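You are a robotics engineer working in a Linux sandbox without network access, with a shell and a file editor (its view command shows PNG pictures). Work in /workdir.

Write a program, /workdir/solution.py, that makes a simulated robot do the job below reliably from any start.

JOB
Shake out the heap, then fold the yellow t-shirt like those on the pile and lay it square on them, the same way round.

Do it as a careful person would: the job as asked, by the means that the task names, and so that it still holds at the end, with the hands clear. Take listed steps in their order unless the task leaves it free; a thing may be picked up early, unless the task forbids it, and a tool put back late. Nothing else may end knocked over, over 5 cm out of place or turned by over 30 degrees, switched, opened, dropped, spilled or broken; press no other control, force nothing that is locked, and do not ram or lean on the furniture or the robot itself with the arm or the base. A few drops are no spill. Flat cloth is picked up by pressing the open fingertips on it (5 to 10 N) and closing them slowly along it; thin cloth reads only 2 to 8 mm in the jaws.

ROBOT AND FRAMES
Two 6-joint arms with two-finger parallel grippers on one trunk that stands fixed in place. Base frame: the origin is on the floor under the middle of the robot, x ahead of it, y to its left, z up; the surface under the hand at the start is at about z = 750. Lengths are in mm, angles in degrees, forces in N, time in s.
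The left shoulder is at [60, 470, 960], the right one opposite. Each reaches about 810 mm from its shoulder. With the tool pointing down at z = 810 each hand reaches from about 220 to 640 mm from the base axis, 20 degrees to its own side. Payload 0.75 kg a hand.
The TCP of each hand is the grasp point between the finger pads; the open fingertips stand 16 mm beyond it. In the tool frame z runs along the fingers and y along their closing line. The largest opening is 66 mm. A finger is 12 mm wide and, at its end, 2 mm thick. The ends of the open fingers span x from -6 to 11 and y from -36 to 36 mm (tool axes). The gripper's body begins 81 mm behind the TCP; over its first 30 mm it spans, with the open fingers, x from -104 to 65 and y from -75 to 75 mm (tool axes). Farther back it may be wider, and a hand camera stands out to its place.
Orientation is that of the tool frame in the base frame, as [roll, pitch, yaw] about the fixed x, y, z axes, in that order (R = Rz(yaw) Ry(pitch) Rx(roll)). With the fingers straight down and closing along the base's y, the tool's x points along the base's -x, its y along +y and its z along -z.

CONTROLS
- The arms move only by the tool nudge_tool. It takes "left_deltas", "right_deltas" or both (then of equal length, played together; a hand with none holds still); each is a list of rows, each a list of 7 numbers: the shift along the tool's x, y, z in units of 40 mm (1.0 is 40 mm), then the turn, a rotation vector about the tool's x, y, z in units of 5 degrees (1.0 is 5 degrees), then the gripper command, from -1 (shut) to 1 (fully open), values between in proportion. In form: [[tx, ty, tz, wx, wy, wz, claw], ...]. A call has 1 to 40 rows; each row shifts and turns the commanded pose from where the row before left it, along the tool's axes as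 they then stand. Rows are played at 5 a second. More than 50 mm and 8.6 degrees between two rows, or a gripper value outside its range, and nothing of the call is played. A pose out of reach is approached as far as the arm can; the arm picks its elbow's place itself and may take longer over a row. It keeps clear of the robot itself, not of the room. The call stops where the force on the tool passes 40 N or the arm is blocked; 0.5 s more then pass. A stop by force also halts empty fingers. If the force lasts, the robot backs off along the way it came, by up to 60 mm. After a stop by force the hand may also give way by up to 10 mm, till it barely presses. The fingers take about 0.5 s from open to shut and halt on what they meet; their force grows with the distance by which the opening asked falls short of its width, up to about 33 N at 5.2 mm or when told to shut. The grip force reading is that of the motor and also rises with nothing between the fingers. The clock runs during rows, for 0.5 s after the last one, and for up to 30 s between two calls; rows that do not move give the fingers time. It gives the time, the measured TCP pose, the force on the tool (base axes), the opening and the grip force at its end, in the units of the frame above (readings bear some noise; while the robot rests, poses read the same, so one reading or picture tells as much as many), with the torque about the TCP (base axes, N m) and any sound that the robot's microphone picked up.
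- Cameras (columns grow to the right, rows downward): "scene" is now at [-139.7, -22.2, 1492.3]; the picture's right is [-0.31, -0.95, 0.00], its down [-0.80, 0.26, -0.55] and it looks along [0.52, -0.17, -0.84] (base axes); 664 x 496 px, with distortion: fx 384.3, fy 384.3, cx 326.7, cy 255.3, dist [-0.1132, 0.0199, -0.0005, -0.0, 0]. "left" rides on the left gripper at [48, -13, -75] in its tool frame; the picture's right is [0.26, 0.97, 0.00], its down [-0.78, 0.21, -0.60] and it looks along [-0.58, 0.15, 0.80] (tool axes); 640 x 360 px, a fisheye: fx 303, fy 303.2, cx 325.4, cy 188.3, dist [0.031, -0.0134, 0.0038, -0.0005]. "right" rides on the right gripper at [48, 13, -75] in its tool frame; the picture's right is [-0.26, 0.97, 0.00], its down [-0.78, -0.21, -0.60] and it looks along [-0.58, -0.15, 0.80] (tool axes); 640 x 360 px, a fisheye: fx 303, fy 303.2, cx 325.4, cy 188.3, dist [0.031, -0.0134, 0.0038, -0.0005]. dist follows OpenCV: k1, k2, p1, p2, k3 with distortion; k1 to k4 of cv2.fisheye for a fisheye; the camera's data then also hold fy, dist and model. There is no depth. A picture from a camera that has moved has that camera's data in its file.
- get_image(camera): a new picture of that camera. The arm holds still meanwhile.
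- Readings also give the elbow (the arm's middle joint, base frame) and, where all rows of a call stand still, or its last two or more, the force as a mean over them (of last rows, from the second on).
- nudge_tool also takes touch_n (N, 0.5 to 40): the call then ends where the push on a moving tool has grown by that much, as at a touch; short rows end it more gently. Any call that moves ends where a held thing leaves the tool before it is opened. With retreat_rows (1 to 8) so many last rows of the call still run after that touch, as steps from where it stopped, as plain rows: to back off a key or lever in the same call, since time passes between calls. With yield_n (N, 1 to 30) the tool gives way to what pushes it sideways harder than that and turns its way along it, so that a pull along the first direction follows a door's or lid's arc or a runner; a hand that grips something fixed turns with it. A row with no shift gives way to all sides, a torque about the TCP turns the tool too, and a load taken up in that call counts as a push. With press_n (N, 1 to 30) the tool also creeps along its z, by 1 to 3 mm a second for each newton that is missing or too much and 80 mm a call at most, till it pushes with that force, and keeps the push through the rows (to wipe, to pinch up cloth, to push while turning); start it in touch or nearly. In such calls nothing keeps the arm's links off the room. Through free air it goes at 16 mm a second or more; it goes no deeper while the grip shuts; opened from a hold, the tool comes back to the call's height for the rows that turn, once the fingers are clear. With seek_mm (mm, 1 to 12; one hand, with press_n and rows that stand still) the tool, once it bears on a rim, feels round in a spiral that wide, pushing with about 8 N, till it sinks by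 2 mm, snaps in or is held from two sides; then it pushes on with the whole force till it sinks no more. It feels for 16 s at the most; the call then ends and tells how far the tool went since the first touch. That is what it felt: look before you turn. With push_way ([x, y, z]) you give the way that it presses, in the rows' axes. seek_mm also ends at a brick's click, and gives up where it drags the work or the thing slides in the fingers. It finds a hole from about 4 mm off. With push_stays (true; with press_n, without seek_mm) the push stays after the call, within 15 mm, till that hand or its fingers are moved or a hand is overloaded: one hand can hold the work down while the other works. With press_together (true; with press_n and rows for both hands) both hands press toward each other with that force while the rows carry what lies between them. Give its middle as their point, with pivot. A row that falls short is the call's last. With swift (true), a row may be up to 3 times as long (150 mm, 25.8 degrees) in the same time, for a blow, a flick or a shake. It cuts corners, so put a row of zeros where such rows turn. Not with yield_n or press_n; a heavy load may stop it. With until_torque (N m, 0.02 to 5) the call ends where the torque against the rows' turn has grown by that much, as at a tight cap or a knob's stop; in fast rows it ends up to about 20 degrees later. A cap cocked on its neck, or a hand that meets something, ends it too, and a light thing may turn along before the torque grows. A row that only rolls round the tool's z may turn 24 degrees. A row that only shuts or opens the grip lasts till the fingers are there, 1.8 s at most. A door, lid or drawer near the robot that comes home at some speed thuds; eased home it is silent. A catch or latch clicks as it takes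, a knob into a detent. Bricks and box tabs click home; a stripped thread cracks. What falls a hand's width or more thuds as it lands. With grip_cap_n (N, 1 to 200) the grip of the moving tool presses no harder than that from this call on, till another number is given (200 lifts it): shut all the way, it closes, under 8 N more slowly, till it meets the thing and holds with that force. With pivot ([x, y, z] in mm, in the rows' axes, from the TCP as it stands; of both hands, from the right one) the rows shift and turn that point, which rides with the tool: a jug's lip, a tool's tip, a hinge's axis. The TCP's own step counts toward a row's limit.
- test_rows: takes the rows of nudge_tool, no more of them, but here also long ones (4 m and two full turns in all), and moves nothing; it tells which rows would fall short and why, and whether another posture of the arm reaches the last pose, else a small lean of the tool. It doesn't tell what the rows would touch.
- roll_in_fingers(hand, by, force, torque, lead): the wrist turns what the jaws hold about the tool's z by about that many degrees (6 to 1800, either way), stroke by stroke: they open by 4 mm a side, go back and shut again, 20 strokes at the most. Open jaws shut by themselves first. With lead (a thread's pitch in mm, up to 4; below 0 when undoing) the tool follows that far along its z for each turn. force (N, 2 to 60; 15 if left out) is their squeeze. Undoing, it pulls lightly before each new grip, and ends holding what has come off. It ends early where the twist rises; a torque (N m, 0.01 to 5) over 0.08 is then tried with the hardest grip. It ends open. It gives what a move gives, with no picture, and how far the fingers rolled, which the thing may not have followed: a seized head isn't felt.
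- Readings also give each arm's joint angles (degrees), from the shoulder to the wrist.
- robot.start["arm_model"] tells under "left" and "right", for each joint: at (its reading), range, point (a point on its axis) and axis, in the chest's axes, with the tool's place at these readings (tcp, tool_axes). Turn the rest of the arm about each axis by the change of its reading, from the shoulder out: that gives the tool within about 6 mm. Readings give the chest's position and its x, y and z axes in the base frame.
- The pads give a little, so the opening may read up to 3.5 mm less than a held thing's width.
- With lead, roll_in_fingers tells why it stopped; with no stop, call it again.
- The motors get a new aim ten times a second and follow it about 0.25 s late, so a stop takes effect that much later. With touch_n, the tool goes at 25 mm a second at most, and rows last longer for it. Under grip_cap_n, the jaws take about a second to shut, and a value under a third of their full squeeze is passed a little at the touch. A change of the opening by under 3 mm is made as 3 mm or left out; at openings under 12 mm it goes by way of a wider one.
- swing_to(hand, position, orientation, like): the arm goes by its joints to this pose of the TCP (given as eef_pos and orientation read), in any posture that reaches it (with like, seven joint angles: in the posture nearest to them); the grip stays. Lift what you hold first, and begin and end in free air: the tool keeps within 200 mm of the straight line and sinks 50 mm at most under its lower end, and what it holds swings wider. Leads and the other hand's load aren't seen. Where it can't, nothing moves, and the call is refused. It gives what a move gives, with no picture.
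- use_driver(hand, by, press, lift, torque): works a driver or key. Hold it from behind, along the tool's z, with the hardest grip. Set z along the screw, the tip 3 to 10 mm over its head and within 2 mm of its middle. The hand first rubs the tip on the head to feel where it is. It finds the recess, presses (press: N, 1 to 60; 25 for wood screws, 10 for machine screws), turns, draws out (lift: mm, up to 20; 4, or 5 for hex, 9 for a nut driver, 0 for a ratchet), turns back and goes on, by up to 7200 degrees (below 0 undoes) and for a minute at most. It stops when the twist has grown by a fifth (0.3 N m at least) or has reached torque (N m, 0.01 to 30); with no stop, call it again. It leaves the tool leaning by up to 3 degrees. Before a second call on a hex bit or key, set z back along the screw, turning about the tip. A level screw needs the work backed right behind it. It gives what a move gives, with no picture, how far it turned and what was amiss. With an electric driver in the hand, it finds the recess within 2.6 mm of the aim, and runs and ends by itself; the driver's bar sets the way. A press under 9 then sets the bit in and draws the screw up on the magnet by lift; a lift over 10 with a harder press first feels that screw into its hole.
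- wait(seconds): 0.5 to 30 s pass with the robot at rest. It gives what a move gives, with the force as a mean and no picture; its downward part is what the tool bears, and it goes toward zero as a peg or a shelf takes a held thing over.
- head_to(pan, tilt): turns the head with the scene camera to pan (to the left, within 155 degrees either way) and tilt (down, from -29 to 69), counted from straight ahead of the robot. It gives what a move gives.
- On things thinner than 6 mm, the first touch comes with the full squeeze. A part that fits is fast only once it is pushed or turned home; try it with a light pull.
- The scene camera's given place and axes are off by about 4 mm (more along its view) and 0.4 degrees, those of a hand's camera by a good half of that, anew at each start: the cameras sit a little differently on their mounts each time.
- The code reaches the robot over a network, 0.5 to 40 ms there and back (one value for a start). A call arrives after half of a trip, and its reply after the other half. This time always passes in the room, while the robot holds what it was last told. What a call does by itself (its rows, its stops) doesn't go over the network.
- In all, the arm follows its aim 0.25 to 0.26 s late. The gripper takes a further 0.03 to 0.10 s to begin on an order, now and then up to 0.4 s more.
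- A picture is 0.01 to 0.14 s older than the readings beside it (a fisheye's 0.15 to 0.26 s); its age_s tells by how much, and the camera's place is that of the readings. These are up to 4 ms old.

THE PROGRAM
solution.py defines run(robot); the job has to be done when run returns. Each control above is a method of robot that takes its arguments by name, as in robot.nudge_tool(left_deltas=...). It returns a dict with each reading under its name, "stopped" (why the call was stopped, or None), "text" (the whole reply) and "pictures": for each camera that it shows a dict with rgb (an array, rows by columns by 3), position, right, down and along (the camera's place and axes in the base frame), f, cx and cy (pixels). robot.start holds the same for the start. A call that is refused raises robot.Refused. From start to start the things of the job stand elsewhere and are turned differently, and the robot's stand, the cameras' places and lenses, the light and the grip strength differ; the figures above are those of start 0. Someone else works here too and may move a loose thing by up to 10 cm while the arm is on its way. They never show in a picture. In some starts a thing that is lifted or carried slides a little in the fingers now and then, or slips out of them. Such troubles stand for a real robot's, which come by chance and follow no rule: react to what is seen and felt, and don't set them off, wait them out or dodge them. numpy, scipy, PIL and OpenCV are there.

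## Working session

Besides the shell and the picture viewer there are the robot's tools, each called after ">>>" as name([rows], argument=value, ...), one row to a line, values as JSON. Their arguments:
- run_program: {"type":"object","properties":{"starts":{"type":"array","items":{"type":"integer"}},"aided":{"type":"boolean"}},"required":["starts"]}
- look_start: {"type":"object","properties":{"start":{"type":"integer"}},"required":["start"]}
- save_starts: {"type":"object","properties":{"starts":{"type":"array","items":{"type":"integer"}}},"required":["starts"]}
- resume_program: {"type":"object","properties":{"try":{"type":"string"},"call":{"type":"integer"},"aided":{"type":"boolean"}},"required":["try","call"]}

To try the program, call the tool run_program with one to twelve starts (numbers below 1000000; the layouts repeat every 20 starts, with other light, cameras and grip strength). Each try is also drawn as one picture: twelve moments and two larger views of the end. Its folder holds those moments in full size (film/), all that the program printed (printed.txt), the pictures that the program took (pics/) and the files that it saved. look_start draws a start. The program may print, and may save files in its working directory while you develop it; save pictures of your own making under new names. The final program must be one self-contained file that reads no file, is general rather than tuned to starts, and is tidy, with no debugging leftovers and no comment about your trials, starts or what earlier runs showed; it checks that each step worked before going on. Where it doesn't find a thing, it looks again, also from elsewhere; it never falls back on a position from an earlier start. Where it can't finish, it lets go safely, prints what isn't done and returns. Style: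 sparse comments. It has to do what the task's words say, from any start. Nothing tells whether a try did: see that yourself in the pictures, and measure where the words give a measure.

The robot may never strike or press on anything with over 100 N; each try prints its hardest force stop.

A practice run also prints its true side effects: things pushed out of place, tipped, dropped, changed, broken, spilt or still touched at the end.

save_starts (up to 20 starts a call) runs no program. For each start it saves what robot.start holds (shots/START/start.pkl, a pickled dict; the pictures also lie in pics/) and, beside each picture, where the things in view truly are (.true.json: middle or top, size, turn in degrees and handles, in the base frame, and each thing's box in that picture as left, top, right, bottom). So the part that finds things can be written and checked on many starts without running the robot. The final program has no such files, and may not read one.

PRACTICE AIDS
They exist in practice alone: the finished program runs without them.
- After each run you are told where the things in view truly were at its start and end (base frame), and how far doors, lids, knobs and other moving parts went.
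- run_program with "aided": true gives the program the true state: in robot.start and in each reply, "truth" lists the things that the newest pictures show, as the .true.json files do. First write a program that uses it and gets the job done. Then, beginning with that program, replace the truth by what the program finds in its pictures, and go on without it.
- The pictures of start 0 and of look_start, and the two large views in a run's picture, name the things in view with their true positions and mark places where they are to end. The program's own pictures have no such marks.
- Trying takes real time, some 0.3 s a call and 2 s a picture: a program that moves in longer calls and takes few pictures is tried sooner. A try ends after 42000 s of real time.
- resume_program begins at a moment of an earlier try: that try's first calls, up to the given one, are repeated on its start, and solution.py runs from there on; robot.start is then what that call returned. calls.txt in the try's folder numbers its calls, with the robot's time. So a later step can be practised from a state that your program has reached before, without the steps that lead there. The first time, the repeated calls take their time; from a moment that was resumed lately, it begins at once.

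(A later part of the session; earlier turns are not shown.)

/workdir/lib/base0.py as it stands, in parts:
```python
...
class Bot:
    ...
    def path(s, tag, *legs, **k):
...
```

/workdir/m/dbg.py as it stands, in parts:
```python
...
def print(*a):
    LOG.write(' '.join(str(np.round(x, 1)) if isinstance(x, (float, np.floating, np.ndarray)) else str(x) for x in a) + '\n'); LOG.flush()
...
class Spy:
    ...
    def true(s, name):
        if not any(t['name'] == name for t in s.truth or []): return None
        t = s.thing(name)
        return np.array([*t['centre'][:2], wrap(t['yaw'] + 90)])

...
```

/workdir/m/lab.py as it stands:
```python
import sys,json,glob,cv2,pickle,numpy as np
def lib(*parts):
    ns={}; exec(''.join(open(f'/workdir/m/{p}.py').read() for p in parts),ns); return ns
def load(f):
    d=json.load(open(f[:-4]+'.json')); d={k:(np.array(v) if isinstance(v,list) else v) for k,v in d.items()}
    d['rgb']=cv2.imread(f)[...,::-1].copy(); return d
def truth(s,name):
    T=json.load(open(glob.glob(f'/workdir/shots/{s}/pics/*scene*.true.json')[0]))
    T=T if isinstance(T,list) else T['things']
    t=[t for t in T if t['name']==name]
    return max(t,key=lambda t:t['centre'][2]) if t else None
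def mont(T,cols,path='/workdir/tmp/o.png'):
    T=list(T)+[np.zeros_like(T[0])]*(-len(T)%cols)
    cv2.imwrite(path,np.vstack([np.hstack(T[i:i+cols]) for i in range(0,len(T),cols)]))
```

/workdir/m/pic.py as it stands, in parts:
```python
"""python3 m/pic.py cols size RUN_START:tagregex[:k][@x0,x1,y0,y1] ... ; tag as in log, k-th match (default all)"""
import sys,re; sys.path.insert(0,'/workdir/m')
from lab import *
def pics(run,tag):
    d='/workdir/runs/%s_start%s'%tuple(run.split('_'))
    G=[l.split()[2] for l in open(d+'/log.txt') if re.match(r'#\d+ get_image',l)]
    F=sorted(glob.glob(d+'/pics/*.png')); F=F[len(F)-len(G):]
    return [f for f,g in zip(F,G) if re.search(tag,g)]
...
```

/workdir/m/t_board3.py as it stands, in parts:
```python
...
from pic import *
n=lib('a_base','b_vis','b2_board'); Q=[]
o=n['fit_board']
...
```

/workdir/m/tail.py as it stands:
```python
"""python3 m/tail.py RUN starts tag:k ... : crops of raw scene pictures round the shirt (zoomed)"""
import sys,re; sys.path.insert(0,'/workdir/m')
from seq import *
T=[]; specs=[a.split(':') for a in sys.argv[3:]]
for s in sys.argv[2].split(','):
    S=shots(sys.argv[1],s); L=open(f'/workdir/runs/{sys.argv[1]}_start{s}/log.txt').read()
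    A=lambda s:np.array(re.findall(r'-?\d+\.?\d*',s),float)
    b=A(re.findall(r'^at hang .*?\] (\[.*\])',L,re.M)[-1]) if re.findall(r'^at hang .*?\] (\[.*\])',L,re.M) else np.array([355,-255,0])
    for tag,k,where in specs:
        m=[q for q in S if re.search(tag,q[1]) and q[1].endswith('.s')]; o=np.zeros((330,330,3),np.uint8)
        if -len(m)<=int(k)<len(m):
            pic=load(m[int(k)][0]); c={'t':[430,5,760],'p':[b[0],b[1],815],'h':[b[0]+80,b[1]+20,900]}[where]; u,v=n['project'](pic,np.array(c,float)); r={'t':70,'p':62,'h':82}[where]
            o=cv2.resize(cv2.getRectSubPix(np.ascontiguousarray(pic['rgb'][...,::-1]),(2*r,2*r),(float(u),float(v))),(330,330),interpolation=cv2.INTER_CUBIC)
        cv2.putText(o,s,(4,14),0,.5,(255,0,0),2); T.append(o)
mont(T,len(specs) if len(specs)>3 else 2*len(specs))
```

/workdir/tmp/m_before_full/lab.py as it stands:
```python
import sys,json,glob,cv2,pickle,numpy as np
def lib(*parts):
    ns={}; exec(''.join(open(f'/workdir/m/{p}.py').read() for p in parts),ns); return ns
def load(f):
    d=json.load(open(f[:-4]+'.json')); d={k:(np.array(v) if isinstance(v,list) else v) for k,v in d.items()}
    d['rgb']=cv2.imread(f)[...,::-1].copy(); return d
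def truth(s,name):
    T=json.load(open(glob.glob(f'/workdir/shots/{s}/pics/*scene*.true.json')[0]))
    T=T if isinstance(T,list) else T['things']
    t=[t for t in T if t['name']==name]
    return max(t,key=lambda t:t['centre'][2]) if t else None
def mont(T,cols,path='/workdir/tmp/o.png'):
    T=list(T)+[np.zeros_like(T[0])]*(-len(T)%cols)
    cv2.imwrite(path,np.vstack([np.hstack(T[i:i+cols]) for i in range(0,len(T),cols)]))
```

View /workdir/tmp/o.png

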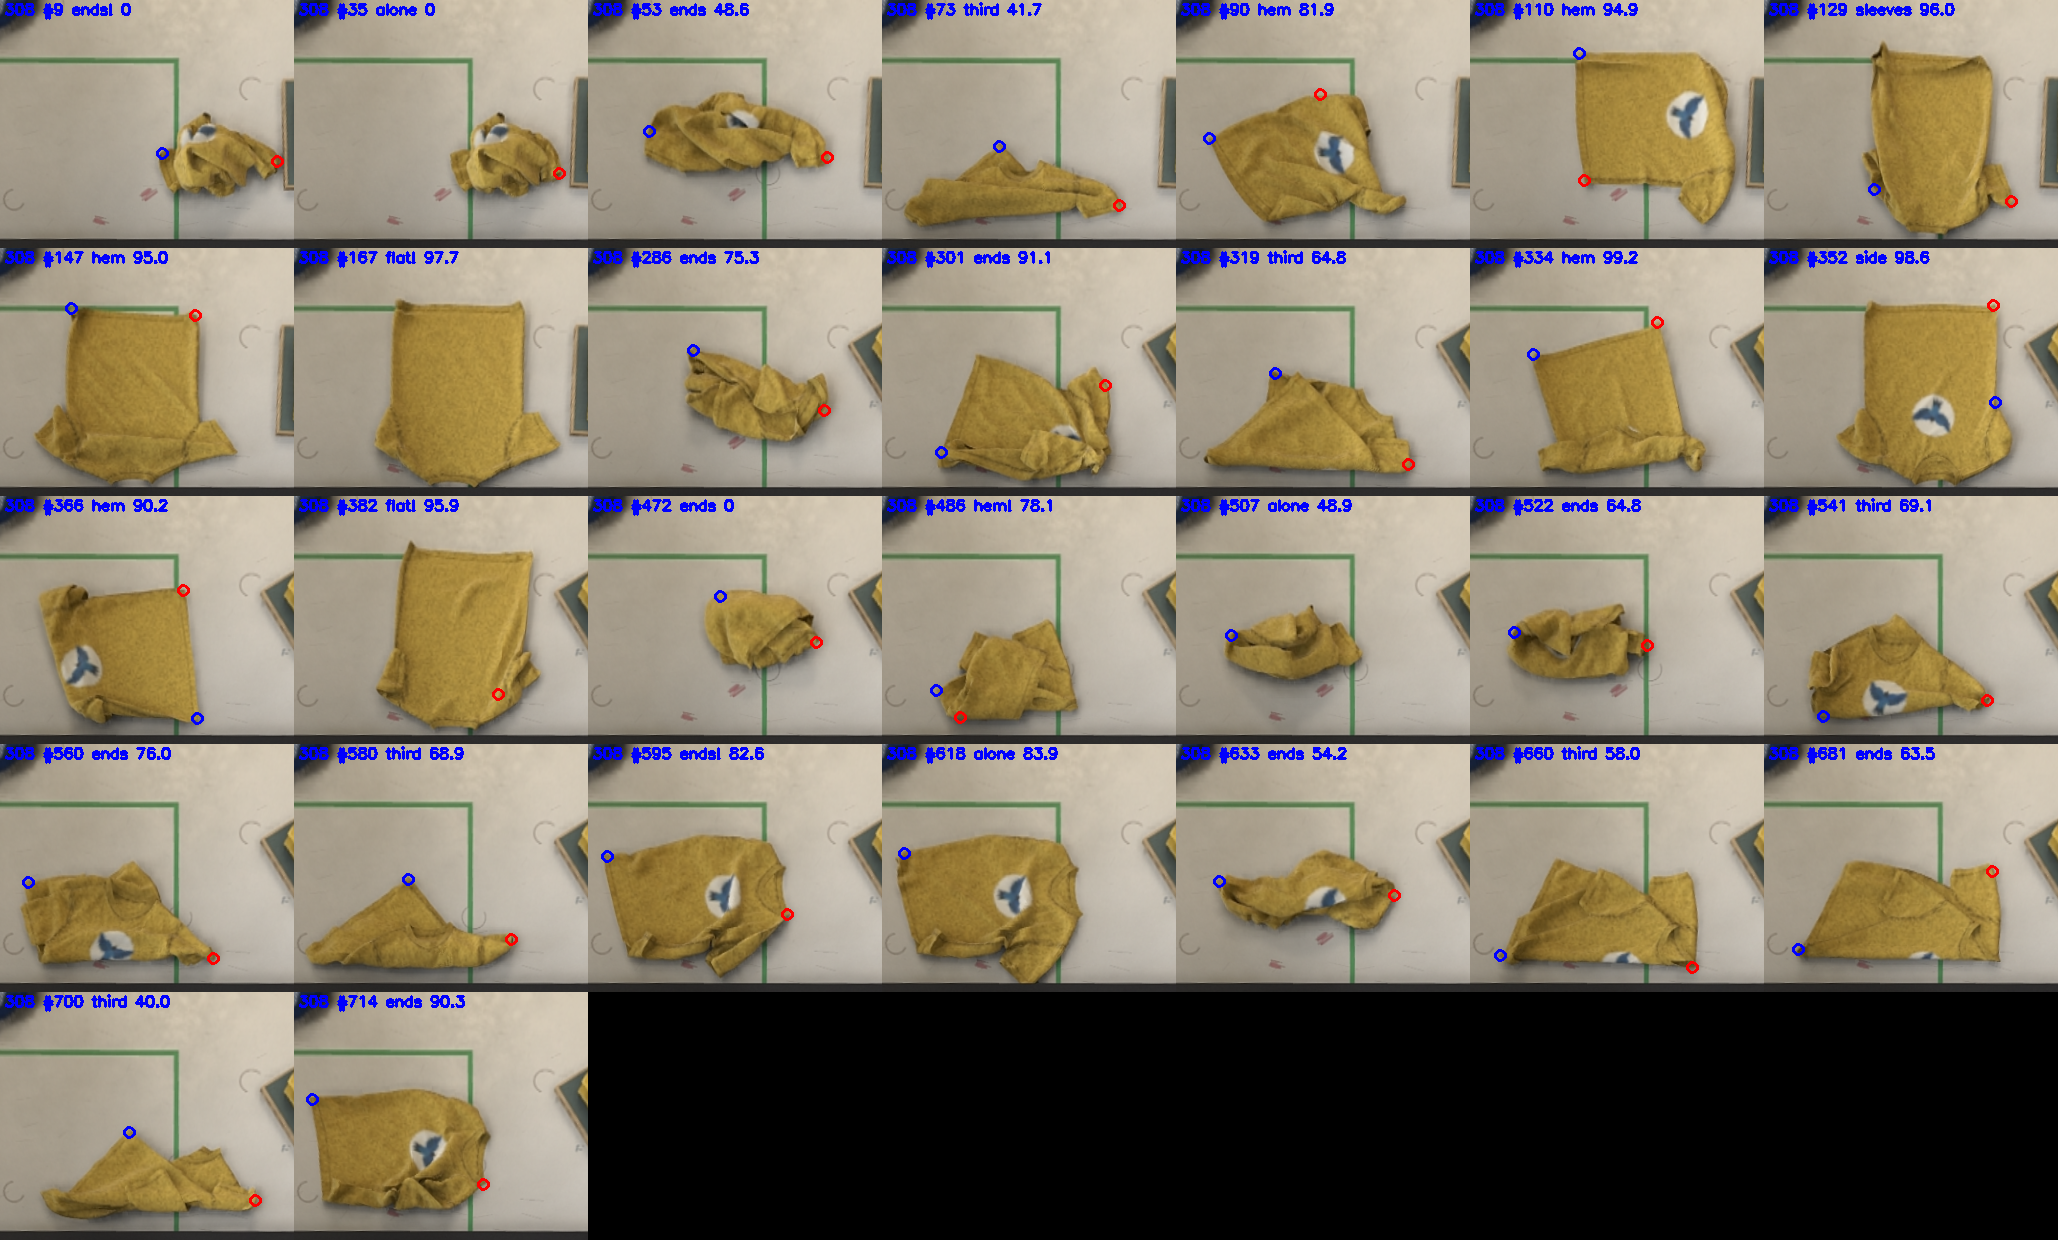

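```bash
cd /workdir && awk '/^#569 /,/^#605 /' runs/043_start303/log.txt | grep -v -E "^  (File|  ~|  [a-z]+[\.\[( ])" | cut -c1-120 | head -90
```

```text
#569 get_image survey<slide_board<spread.s dt 1 16:54 clock None stop None
board [ 389. -367.   14.] true None
hem 93.0 162 area 108.5
choice hem ['hem', 'ends', 'alone']
#570 nudge_tool hover<take_tips<shake_by_hem dt 8 16:55 clock 701.3 stop None
    TEXT stops so far: 2, the hardest at 49 N
#571 get_image take_tips<shake_by_hem<spread.l dt 1 16:55 clock None stop None
   tip left [348.  180.3] [341.7 194.8]
#572 get_image take_tips<shake_by_hem<spread.r dt 1 16:55 clock None stop None
   tip right [255.2 -73.9] [250.6 -78.6]
#573 nudge_tool pinch<take<take_tips dt 8 16:55 clock 702.4 stop None
    TEXT stops so far: 2, the hardest at 49 N
#574 nudge_tool pinch<take<take_tips dt 11 16:55 clock 703.3 stop None
    TEXT stops so far: 2, the hardest at 49 N
#575 nudge_tool pinch<take<take_tips dt 10 16:55 clock 704.3 stop None
    TEXT stops so far: 2, the hardest at 49 N
#576 nudge_tool pinch<take<take_tips dt 7 16:55 clock 705.0 stop None
    TEXT stops so far: 2, the hardest at 49 N
#577 nudge_tool take_tips<shake_by_hem<spread dt 8 16:55 clock 705.9 stop None
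    TEXT stops so far: 2, the hardest at 49 N
Trying again: the cloth slipped from a hand
Traceback (most recent call last):
<run_path>.Trouble: the cloth slipped from a hand

#578 nudge_tool withdraw<set_down<spread dt 9 16:56 clock 706.8 stop None
    TEXT stops so far: 2, the hardest at 49 N
#579 nudge_tool withdraw<set_down<spread dt 2 16:56 clock 707.9 stop None
    TEXT stops so far: 2, the hardest at 49 N
#580 nudge_tool withdraw<set_down<spread dt 2 16:56 clock 709.0 stop None
    TEXT stops so far: 2, the hardest at 49 N
#581 nudge_tool park<withdraw<set_down dt 2 16:56 clock 710.4 stop None
    TEXT stops so far: 2, the hardest at 49 N
#582 get_image survey<slide_board<spread.s dt 1 16:56 clock None stop None
board [ 389. -367.   14.] true None
hem 98.1 162 area 112.9
choice ends ['hem', 'ends', 'alone']
#583 nudge_tool hover<take_tips<hang dt 6 16:56 clock 714.0 stop None
    TEXT stops so far: 2, the hardest at 49 N
#584 get_image take_tips<hang<spread.l dt 1 16:56 clock None stop None
   tip left [340.  203.2] [335.  216.5]
#585 get_image take_tips<hang<spread.r dt 1 16:56 clock None stop None
   tip right [ 641.9 -137.6] [ 634.3 -144.4]
#586 nudge_tool pinch<take<take_tips dt 9 16:56 clock 715.2 stop None
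    TEXT stops so far: 2, the hardest at 49 N
#587 nudge_tool pinch<take<take_tips dt 12 16:56 clock 716.1 stop None
    TEXT stops so far: 2, the hardest at 49 N
#588 nudge_tool pinch<take<take_tips dt 12 16:56 clock 717.0 stop None
    TEXT stops so far: 2, the hardest at 49 N
#589 nudge_tool pinch<take<take_tips dt 8 16:56 clock 717.8 stop None
    TEXT stops so far: 2, the hardest at 49 N
   RETRY ['left']
#590 nudge_tool take<take_tips<hang dt 12 16:57 clock 718.7 stop None
    TEXT stops so far: 2, the hardest at 49 N
#591 nudge_tool pinch<take<take_tips dt 14 16:57 clock 719.8 stop None
    TEXT stops so far: 2, the hardest at 49 N
#592 nudge_tool pinch<take<take_tips dt 11 16:57 clock 720.7 stop None
    TEXT stops so far: 2, the hardest at 49 N
#593 nudge_tool pinch<take<take_tips dt 12 16:57 clock 721.6 stop None
    TEXT stops so far: 2, the hardest at 49 N
#594 nudge_tool pinch<take<take_tips dt 9 16:57 clock 722.3 stop None
    TEXT stops so far: 2, the hardest at 49 N
   RETRY ['left']
#595 nudge_tool take<take_tips<hang dt 13 16:58 clock 723.3 stop None
    TEXT stops so far: 2, the hardest at 49 N
#596 nudge_tool pinch<take<take_tips dt 15 16:58 clock 724.5 stop None
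    TEXT stops so far: 2, the hardest at 49 N
#597 nudge_tool pinch<take<take_tips dt 12 16:58 clock 725.4 stop None
    TEXT stops so far: 2, the hardest at 49 N
#598 nudge_tool pinch<take<take_tips dt 13 16:58 clock 726.3 stop None
    TEXT stops so far: 2, the hardest at 49 N
#599 nudge_tool pinch<take<take_tips dt 9 16:58 clock 727.0 stop None
    TEXT stops so far: 2, the hardest at 49 N
   RETRY ['left']
#600 nudge_tool take<take_tips<hang dt 12 16:59 clock 727.9 stop None
    TEXT stops so far: 2, the hardest at 49 N
Trying again: the fingers caught no cloth
Traceback (most recent call last):
<run_path>.Trouble: the fingers caught no cloth

#601 nudge_tool withdraw<set_down<spread dt 11 16:59 clock 728.8 stop None
    TEXT stops so far: 2, the hardest at 49 N
#602 nudge_tool withdraw<set_down<spread dt 12 16:59 clock 729.9 stop None
    TEXT stops so far: 2, the hardest at 49 N
#603 nudge_tool withdraw<set_down<spread dt 10 16:59 clock 731.0 stop None
    TEXT stops so far: 2, the hardest at 49 N
#604 nudge_tool park<withdraw<set_down dt 2 16:59 clock 732.4 stop None
    TEXT stops so far: 2, the hardest at 49 N
#605 get_image survey<slide_board<spread.s dt 1 16:59 clock None stop None
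```

```bash
cd /workdir && grep -n -B22 -A3 -m1 "RETRY" runs/043_start300/log.txt | cut -c1-120; grep -h "stop stopped" runs/043*/log.txt | cut -c1-200;  grep -h -m2 "^hem" runs/04[23]*/log.txt runs/039*/log.txt | awk '{printf "%s ", $2}'
```

```text
844-#307 get_image look<edge<fold_side.s dt 1 15:58 clock None stop None
845-measure 1.3 [154, 82, 156, 84, 158, 80, 204, 75, 203, 78, 109, 69]
846-fold left 150.1 191.2 235.9 119.9
847-#308 nudge_tool hover<line_up<turn_in dt 6 15:58 clock 379.6 stop None
848-    l [613, 154, 840] lag [-4, 6, -10] F [-13, 8, 0] w 31.0 q [3, 72, 30]
849-    r [300, 148, 832] lag [-4, -4, -9] F [1, 1, 3] w 31.0 q [0, 39, 1]
850-#309 get_image line_up<turn_in<fold_side.l dt 1 15:58 clock None stop None
851-   align left [ 5.2 -3.8  1.8 -4.7 -2.3 -1.6]
852-#310 get_image line_up<turn_in<fold_side.r dt 1 15:58 clock None stop None
853-   align right [ 3.6  1.   0.1  0.  -1.3  0.4]
854-#311 nudge_tool pinch<take<turn_in dt 8 15:58 clock 381.0 stop None
855-    l [610, 157, 752] lag [-2, 5, -1] F [4, -3, 11] w 31.4 q [2, 65, 30]
856-    r [315, 181, 755] lag [2, 0, 5] F [-4, -11, 11] w 31.0 q [-1, 39, 1]
857-#312 nudge_tool pinch<take<turn_in dt 19 15:58 clock 382.4 stop None
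858-    l [611, 159, 751] lag [-1, 7, 1] F [-9, 6, 14] w 16.0 q [2, 65, 30]
859-    r [315, 183, 756] lag [2, 2, 7] F [1, 0, 10] w 16.0 q [-2, 38, 1]
860-#313 nudge_tool pinch<take<turn_in dt 12 15:58 clock 383.3 stop None
861-    l [613, 156, 751] lag [1, 5, 5] F [-7, 4, 12] w 0.0 q [2, 65, 30]
862-    r [316, 183, 756] lag [3, 2, 10] F [-3, -11, 13] w 5.4 q [-2, 38, 1]
863-#314 nudge_tool pinch<take<turn_in dt 8 15:58 clock 384.0 stop None
864-    l [613, 156, 751] lag [1, 5, 3] F [-8, 4, 11] w 0.0 q [2, 65, 30]
865-    r [316, 183, 756] lag [3, 2, 8] F [-3, -7, 12] w 5.4 q [-2, 38, 1]
866:   RETRY ['left']
867-#315 nudge_tool take<turn_in<fold_side dt 12 15:59 clock 385.0 stop None
868-    l [601, 157, 761] lag [-11, 5, -31] F [8, -4, -5] w 31.7 q [2, 68, 30]
869-#316 nudge_tool pinch<take<turn_in dt 13 15:59 clock 386.1 stop None
#171 nudge_tool stretch<hang<spread dt 20 15:29 clock 204.7 stop stopped in row 1 (right hand): the held thing left the tool; the commanded pose is now the measured one
#443 nudge_tool hover<take_tips<shake_by_hem dt 6 16:29 clock 541.1 stop stopped in row 15 (left hand): the arm was blocked (arm near the other arm); the commanded pose is now the measured one
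#453 nudge_tool pinch<take<take_tips dt 22 16:30 clock 553.1 stop stopped in row 2 (left hand): the held thing left the tool; the commanded pose is now the measured one
#477 nudge_tool pinch<take<take_tips dt 19 16:34 clock 581.3 stop stopped in row 2 (left hand): the force on the tool passed its limit at 49 N (the readings are from after the stop); the commanded pos
#176 nudge_tool pinch<take<turn_in dt 18 15:27 clock 211.6 stop stopped in row 2 (right hand): the held thing left the tool; the commanded pose is now the measured one
#217 nudge_tool pinch<take<fold_half dt 12 15:36 clock 263.7 stop stopped in row 2 (right hand): the force on the tool passed its limit at 40 N (the readings are from after the stop); the commanded po
#497 nudge_tool stretch<shake_by_hem<spread dt 25 16:35 clock 619.5 stop stopped in row 1 (right hand): the held thing left the tool; the commanded pose is now the measured one
#644 nudge_tool pinch<take<take_tips dt 15 17:08 clock 788.1 stop stopped in row 2 (right hand): the force on the tool passed its limit at 40 N (the readings are from after the stop); the commanded po
#669 nudge_tool pinch<take<take_tips dt 23 17:14 clock 815.4 stop stopped in row 2 (left hand): the force on the tool passed its limit at 40 N (the readings are from after the stop); the commanded pos
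#109 nudge_tool pinch<take<turn_onto_pile dt 130 15:13 clock 137.7 stop stopped in row 4 (left hand): the held thing left the tool; the commanded pose is now the measured one
#92 nudge_tool pinch<take<fold_half dt 19 15:00 clock 111.0 stop stopped in row 2 (left hand): the force on the tool passed its limit at 40 N (the readings are from after the stop); the commanded pose
#148 nudge_tool pinch<take<turn_onto_pile dt 86 15:14 clock 188.2 stop stopped in row 4 (right hand): the held thing left the tool; the commanded pose is now the measured one
#108 nudge_tool pinch<take<turn_onto_pile dt 100 15:07 clock 132.6 stop stopped in row 4 (right hand): the held thing left the tool; the commanded pose is now the measured one
#124 nudge_tool pinch<take<turn_onto_pile dt 72 15:09 clock 156.8 stop stopped in row 4 (right hand): the held thing left the tool; the commanded pose is now the measured one
#112 nudge_tool pinch<take<turn_onto_pile dt 99 15:08 clock 136.8 stop stopped in row 4 (right hand): the held thing left the tool; the commanded pose is now the measured one
0 94.7 0 96.7 0 94.9 0 97.2 0 94.5 0 94.0 0 96.4 0 94.4 0 95.1 0 97.2 0 96.0 0 98.8 0 96.6 0 95.8 0 93.6 0 0 0 96.0 0 93.7 0 96.6 0 96.1 0 96.4 0 97.3 0 98.5 0 93.7 0 94.6 0 97.6 0 96.3 0 96.0 0 97.0 0 97.4 0 96.7 0 95.5 0 94.8 0 96.4 0 55.1 0 96.0 
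```

```bash
cd /workdir && awk '/^#569 /,/^#600 /' runs/043_start303/log.txt | grep -E "^(    [lr] \[|   RETRY)" | cut -c1-100 | head -44; echo; sed -n 866,925p runs/043_start300/log.txt | grep -E "^(    [lr] \[|   RETRY|   align|fold|meas)"
```

```text
    l [350, 176, 799] lag [0, 3, -2] F [1, -1, 4] w 48.8 q [0, 29, -1]
    r [266, -78, 797] lag [-1, -3, -4] F [1, 2, 4] w 48.8 q [20, 34, -20]
    l [346, 183, 752] lag [-2, 0, 1] F [-2, 1, 13] w 38.0 q [11, 21, -12]
    r [260, -71, 757] lag [-2, 1, 2] F [-3, -3, 12] w 37.3 q [31, 28, -30]
    l [350, 187, 752] lag [2, 4, 3] F [-2, 5, 18] w 15.8 q [11, 20, -13]
    r [262, -71, 755] lag [0, 1, 5] F [-2, -4, 15] w 15.2 q [32, 28, -32]
    l [353, 190, 751] lag [5, 7, 5] F [-6, 11, 23] w 2.0 q [10, 20, -12]
    r [264, -70, 753] lag [2, 2, 7] F [-3, -6, 21] w 1.0 q [33, 27, -33]
    l [353, 190, 751] lag [5, 7, 3] F [-2, 9, 18] w 2.0 q [10, 20, -12]
    r [264, -70, 753] lag [2, 2, 5] F [-4, -7, 17] w 1.0 q [33, 27, -33]
    l [342, 190, 824] lag [-6, 7, -14] F [0, 1, -5] w 2.0 q [6, 35, -7]
    r [258, -80, 820] lag [-4, -7, -18] F [0, -1, -4] w 0.3 q [23, 39, -21]
    l [341, 191, 828] lag [-6, 8, -14] F [0, -1, -6] w 31.7 q [6, 36, -7]
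    r [257, -80, 824] lag [-5, -8, -18] F [0, 0, -6] w 32.3 q [22, 40, -21]
    l [323, 209, 956] lag [-5, 2, -15] F [0, 0, -4] w 31.7 q [4, 59, -5]
    r [251, -107, 953] lag [-4, -3, -17] F [-1, -1, -4] w 32.3 q [17, 60, -14]
    l [289, 498, 1021] lag [-1, -2, -9] F [-2, 0, -4] w 45.5 q [0, 87, -18]
    r [283, -499, 1025] lag [-7, 1, -5] F [-3, 2, -4] w 45.9 q [0, 88, -18]
    l [340, 203, 800] lag [0, 3, -1] F [1, -1, 4] w 48.8 q [0, 27, -1]
    r [626, -139, 792] lag [-3, -4, -8] F [1, 1, 2] w 48.8 q [0, 59, 0]
    l [338, 210, 752] lag [-2, 1, 1] F [-2, 2, 13] w 35.6 q [11, 18, -13]
    r [625, -137, 754] lag [-3, 0, 2] F [-17, -9, 14] w 35.6 q [4, 53, -2]
    l [342, 213, 752] lag [2, 4, 3] F [-5, 7, 19] w 16.2 q [13, 18, -15]
    r [628, -134, 755] lag [-1, 4, 6] F [-4, 0, 12] w 16.5 q [4, 52, -2]
    l [346, 218, 751] lag [6, 9, 5] F [-4, 12, 24] w 0.0 q [12, 17, -15]
    r [628, -131, 755] lag [-1, 7, 9] F [-10, -4, 14] w 2.3 q [4, 51, -2]
    l [346, 218, 751] lag [6, 9, 3] F [-2, 12, 19] w 0.0 q [12, 17, -15]
    r [628, -131, 755] lag [0, 7, 7] F [2, 3, 12] w 2.3 q [4, 51, -2]
   RETRY ['left']
    l [332, 214, 780] lag [-8, 5, -12] F [1, -1, -6] w 35.6 q [9, 24, -10]
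    l [338, 207, 754] lag [-7, 4, 1] F [-12, 9, 21] w 35.3 q [24, 21, -26]
    l [342, 210, 752] lag [-2, 8, 3] F [-10, 13, 28] w 16.2 q [25, 20, -27]
    l [346, 214, 751] lag [2, 12, 5] F [-10, 19, 32] w 0.0 q [26, 20, -28]
    l [346, 214, 751] lag [2, 12, 3] F [-10, 17, 27] w 0.0 q [26, 20, -28]
   RETRY ['left']
    l [335, 208, 779] lag [-9, 6, -13] F [-1, 0, -6] w 36.0 q [19, 26, -20]
    l [342, 200, 755] lag [-7, 5, 1] F [-10, 10, 21] w 35.6 q [32, 24, -34]
    l [345, 203, 753] lag [-3, 7, 3] F [-10, 14, 28] w 15.8 q [33, 24, -35]
    l [352, 198, 752] lag [4, 3, 6] F [-4, 6, 20] w 0.0 q [35, 23, -37]
    l [352, 198, 752] lag [4, 3, 4] F [-2, 6, 15] w 0.0 q [35, 23, -37]
   RETRY ['left']

   RETRY ['left']
    l [601, 157, 761] lag [-11, 5, -31] F [8, -4, -5] w 31.7 q [2, 68, 30]
    l [608, 144, 754] lag [-4, 0, 0] F [-9, 4, 9] w 31.7 q [9, 64, 26]
    l [610, 145, 752] lag [-2, 2, 2] F [-12, 7, 12] w 16.3 q [9, 64, 26]
    l [612, 145, 750] lag [-1, 1, 4] F [-11, 7, 12] w 0.0 q [9, 63, 26]
    l [612, 145, 750] lag [0, 1, 2] F [2, -1, 10] w 0.0 q [9, 63, 26]
   RETRY ['left']
    l [600, 146, 761] lag [-13, 2, -31] F [8, -4, -4] w 32.3 q [8, 68, 26]
    l [611, 139, 755] lag [-1, 3, 0] F [-8, 4, 9] w 32.3 q [9, 64, 26]
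    l [613, 139, 752] lag [0, 3, 2] F [-2, 2, 10] w 14.4 q [9, 63, 26]
    l [613, 139, 750] lag [1, 3, 4] F [-11, 7, 13] w 0.0 q [9, 63, 26]
    l [613, 139, 750] lag [1, 3, 2] F [-13, 7, 10] w 0.0 q [9, 63, 26]
   RETRY ['left']
    l [601, 142, 760] lag [-11, 6, -32] F [4, -2, -5] w 32.0 q [9, 68, 26]
    l [601, 142, 763] lag [-11, 6, -33] F [4, -2, -5] w 32.0 q [9, 68, 26]
    r [313, 184, 756] lag [0, 2, 4] F [4, 13, 7] w 31.4 q [-2, 38, 1]
    l [585, 154, 894] lag [-4, -2, -30] F [2, -1, -4] w 32.0 q [8, 79, 27]
    r [296, 137, 851] lag [-2, -6, -25] F [5, 12, -2] w 31.7 q [-2, 43, 1]
    l [291, 501, 1025] lag [1, 1, -5] F [4, 0, 2] w 46.1 q [0, 87, -17]
    r [291, -497, 1019] lag [1, 3, -11] F [-5, 0, -3] w 45.8 q [0, 87, -17]
measure -0.3 [169, 73, 171, 76, 168, 76, 207, 78, 209, 81, 119, 79]
fold left 165.1 197.1 242.1 132.1
    l [616, 168, 838] lag [-5, 4, -12] F [-16, 10, -1] w 31.0 q [0, 75, 28]
    r [306, 158, 826] lag [-1, -4, -10] F [1, 2, 3] w 33.6 q [0, 28, 0]
   align left [ 6.4 -3.4  2.2 -5.9 -2.5 -1.8]
   align right [ 0.9  2.8  0.6 -0.1 -1.5 -0.1]
```

```bash
cd /workdir && cat > tmp/t2.py <<'E'
import glob,re,collections
C=collections.defaultdict(collections.Counter)
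for f in sorted(glob.glob('/workdir/runs/04[0-9]_*/log.txt')+glob.glob('/workdir/runs/03[6-9]_*/log.txt')):
    cur=None;n=0;who=''
    for l in open(f):
        m=re.match(r'#\d+ \w+ (\S+)',l)
        if m:
            t=m[1]
            if t.startswith('pinch<take<'): cur=t.split('<')[-1]
            elif not t.startswith(('press','take<')) and cur: C[cur][(n,who)]+=1; cur=None;n=0;who=''
        if 'RETRY' in l: n+=1; who=who or ''.join(x[0] for x in re.findall(r"'(\w+)'",l))
for k,v in C.items(): print(k,sorted(v.items()))
E
python3 tmp/t2.py; python3 m/tail.py 043 313,311,300,303 ^turn_onto:2:p ^turn_onto:3:p ^turn_onto:4:p ^turn_onto:5:p pile_flaws:0:p
```

```text
take_tips [((0, ''), 255), ((1, 'l'), 1), ((1, 'lr'), 2), ((1, 'r'), 6), ((2, 'l'), 1), ((2, 'r'), 6), ((3, 'l'), 4), ((3, 'lr'), 1), ((3, 'r'), 15)]
turn_in [((0, ''), 149), ((1, 'l'), 3), ((3, 'l'), 1)]
fold_half [((0, ''), 64), ((1, 'l'), 1)]
turn_onto_pile [((0, ''), 58)]
take_off_pile [((0, ''), 5)]
```

View /workdir/tmp/o.png

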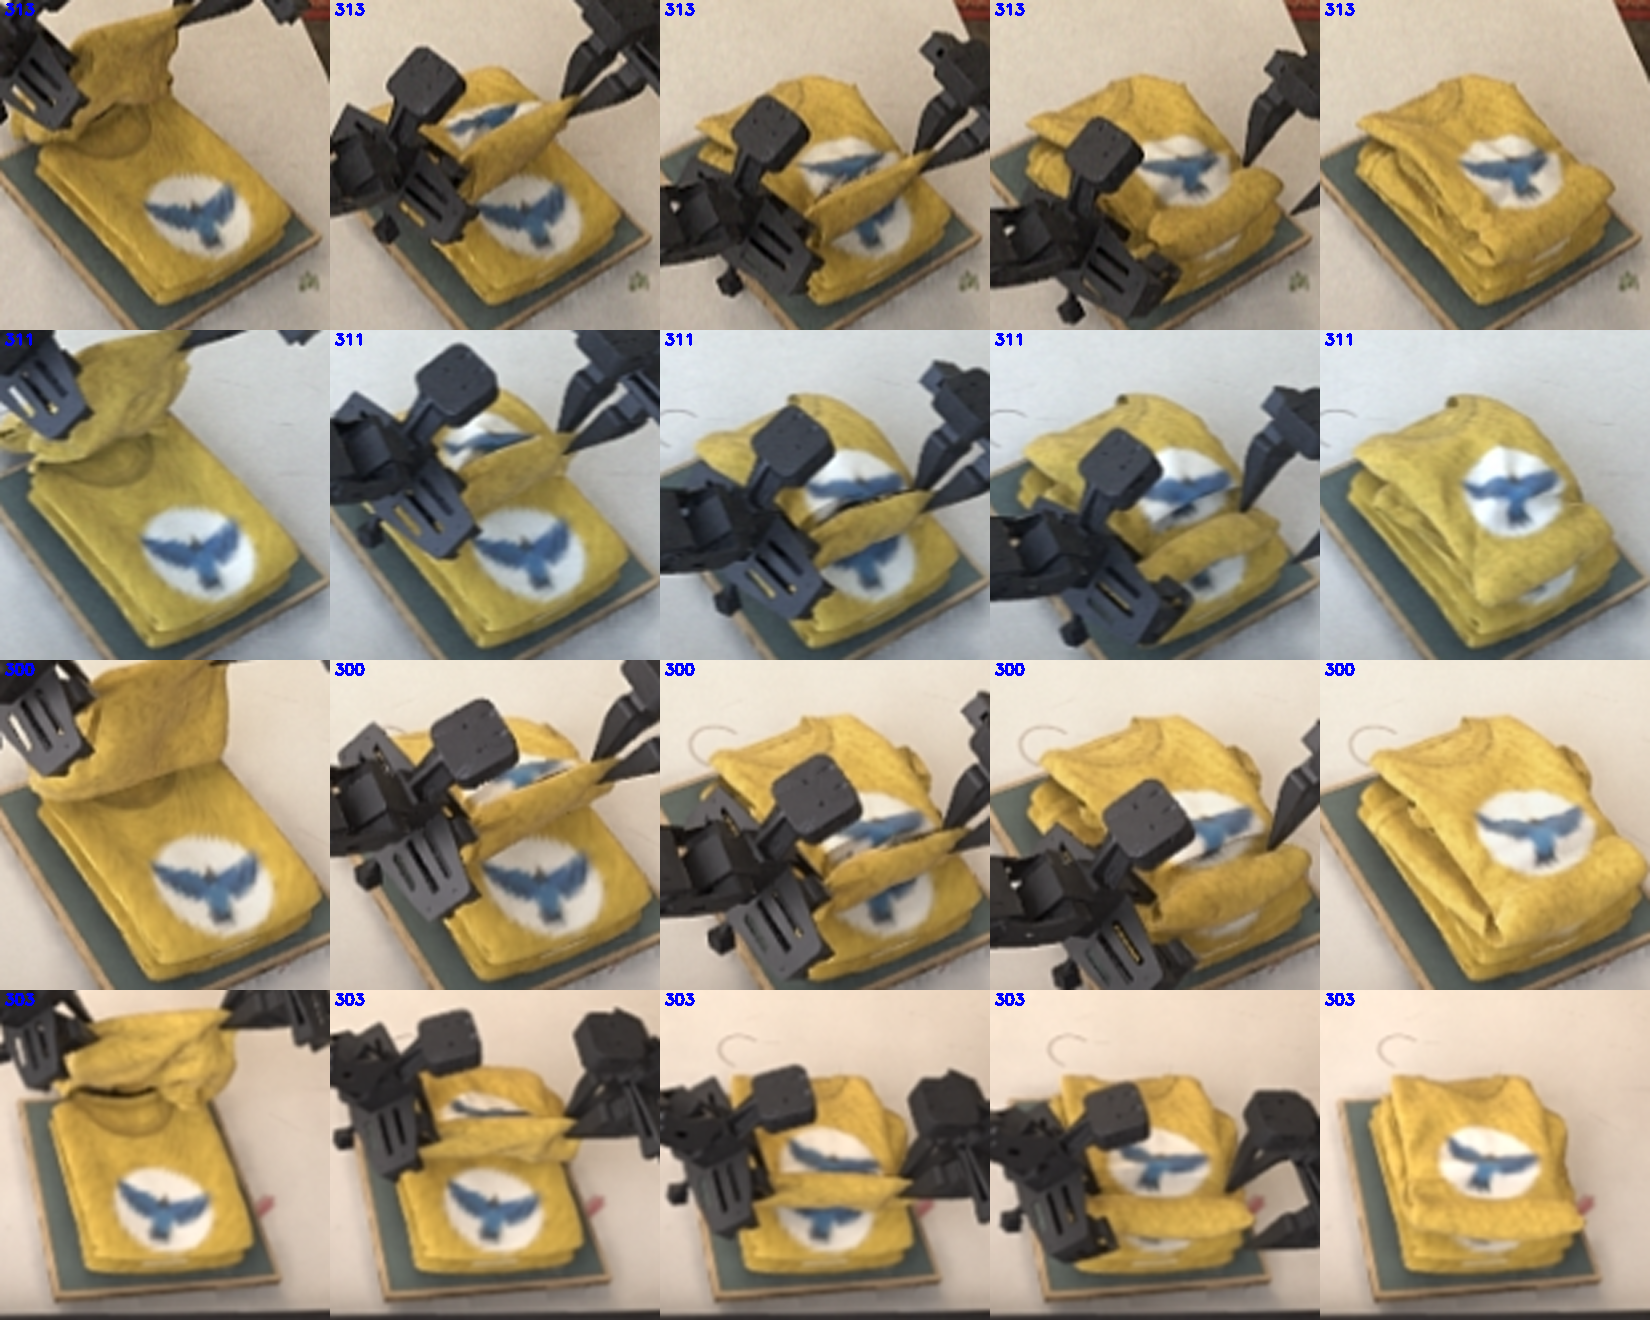

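```bash
cd /workdir && cat > tmp/t3.py <<'E'
import sys; sys.path.insert(0,'/workdir/m')
from pic import *
n=lib('a_base','b_vis','b2_board')
F=pics('039_210','^survey'); pic=load(F[0]); print(F[0])
U,V=np.meshgrid(np.arange(1500,0,-2.),np.arange(900,-900,-2.),indexing='ij')
im=np.ascontiguousarray(n['sample'](pic,np.dstack([U,V]),750)[...,::-1].astype(np.uint8))
P=lambda x,y:(int((900-y)/2),int((1500-x)/2))
for s in (1,-1):
    cv2.circle(im,P(60,470*s),365,(255,0,0),1); cv2.circle(im,P(60,470*s),4,(255,0,0),-1)
for x in range(200,1500,200):
    for y in range(-800,801,200): cv2.circle(im,P(x,y),2,(0,0,255),-1)
    cv2.putText(im,str(x),P(x,890),0,.4,(0,0,255))
cv2.imwrite('/workdir/tmp/o.png',np.hstack([im,cv2.resize(cv2.imread(F[0]),(1004,750))]))
E
python3 tmp/t3.py; grep -E "^(board|goal|choice|Trying|Not|flat)" runs/039_start210/log.txt | head -30; ls shots/10/pics; python3 -c "
import json;[print({k:t[k] for k in t if k in('name','centre','size','yaw')}) for t in json.load(open('/workdir/shots/10/pics/000_scene.true.json'))]"
```

```text
/workdir/runs/039_start210/pics/003_scene.png
board [633. -91.  78.] true None
choice alone ['alone']
board [633. -91.  78.] true None
choice ends ['ends', 'alone']
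board [632.  -91.   78.5] true None
choice third ['third', 'ends', 'alone']
board [632.  -90.   78.5] true None
flat 92.0 319.1 -394.8 [466.5 277.3] 72.4
choice ends ['ends', 'alone']
board [632.  -90.   78.5] true None
choice third ['third', 'ends', 'alone']
Trying again: the fingers found nothing to press on
board [632.  -90.   78.5] true None
choice alone ['ends', 'alone']
board [633. -91.  78.] true None
choice ends ['ends', 'alone']
board [632.  -90.   78.5] true None
choice third ['third', 'ends', 'alone']
board [633. -91.  78.] true None
choice ends ['ends', 'alone']
Trying again: the fingers found nothing to press on
board [633. -91.  78.] true None
choice alone ['ends', 'alone']
Trying again: the fingers found nothing to press on
board [634. -91.  78.] true None
choice ends ['ends', 'alone']
Trying again: the fingers found nothing to press on
board [633. -91.  78.] true None
choice alone ['ends', 'alone']
Trying again: the fingers found nothing to press on
000_left.json
000_left.png
000_left.true.json
000_right.json
000_right.png
000_right.true.json
000_scene.json
000_scene.png
000_scene.true.json
{}
{}
```

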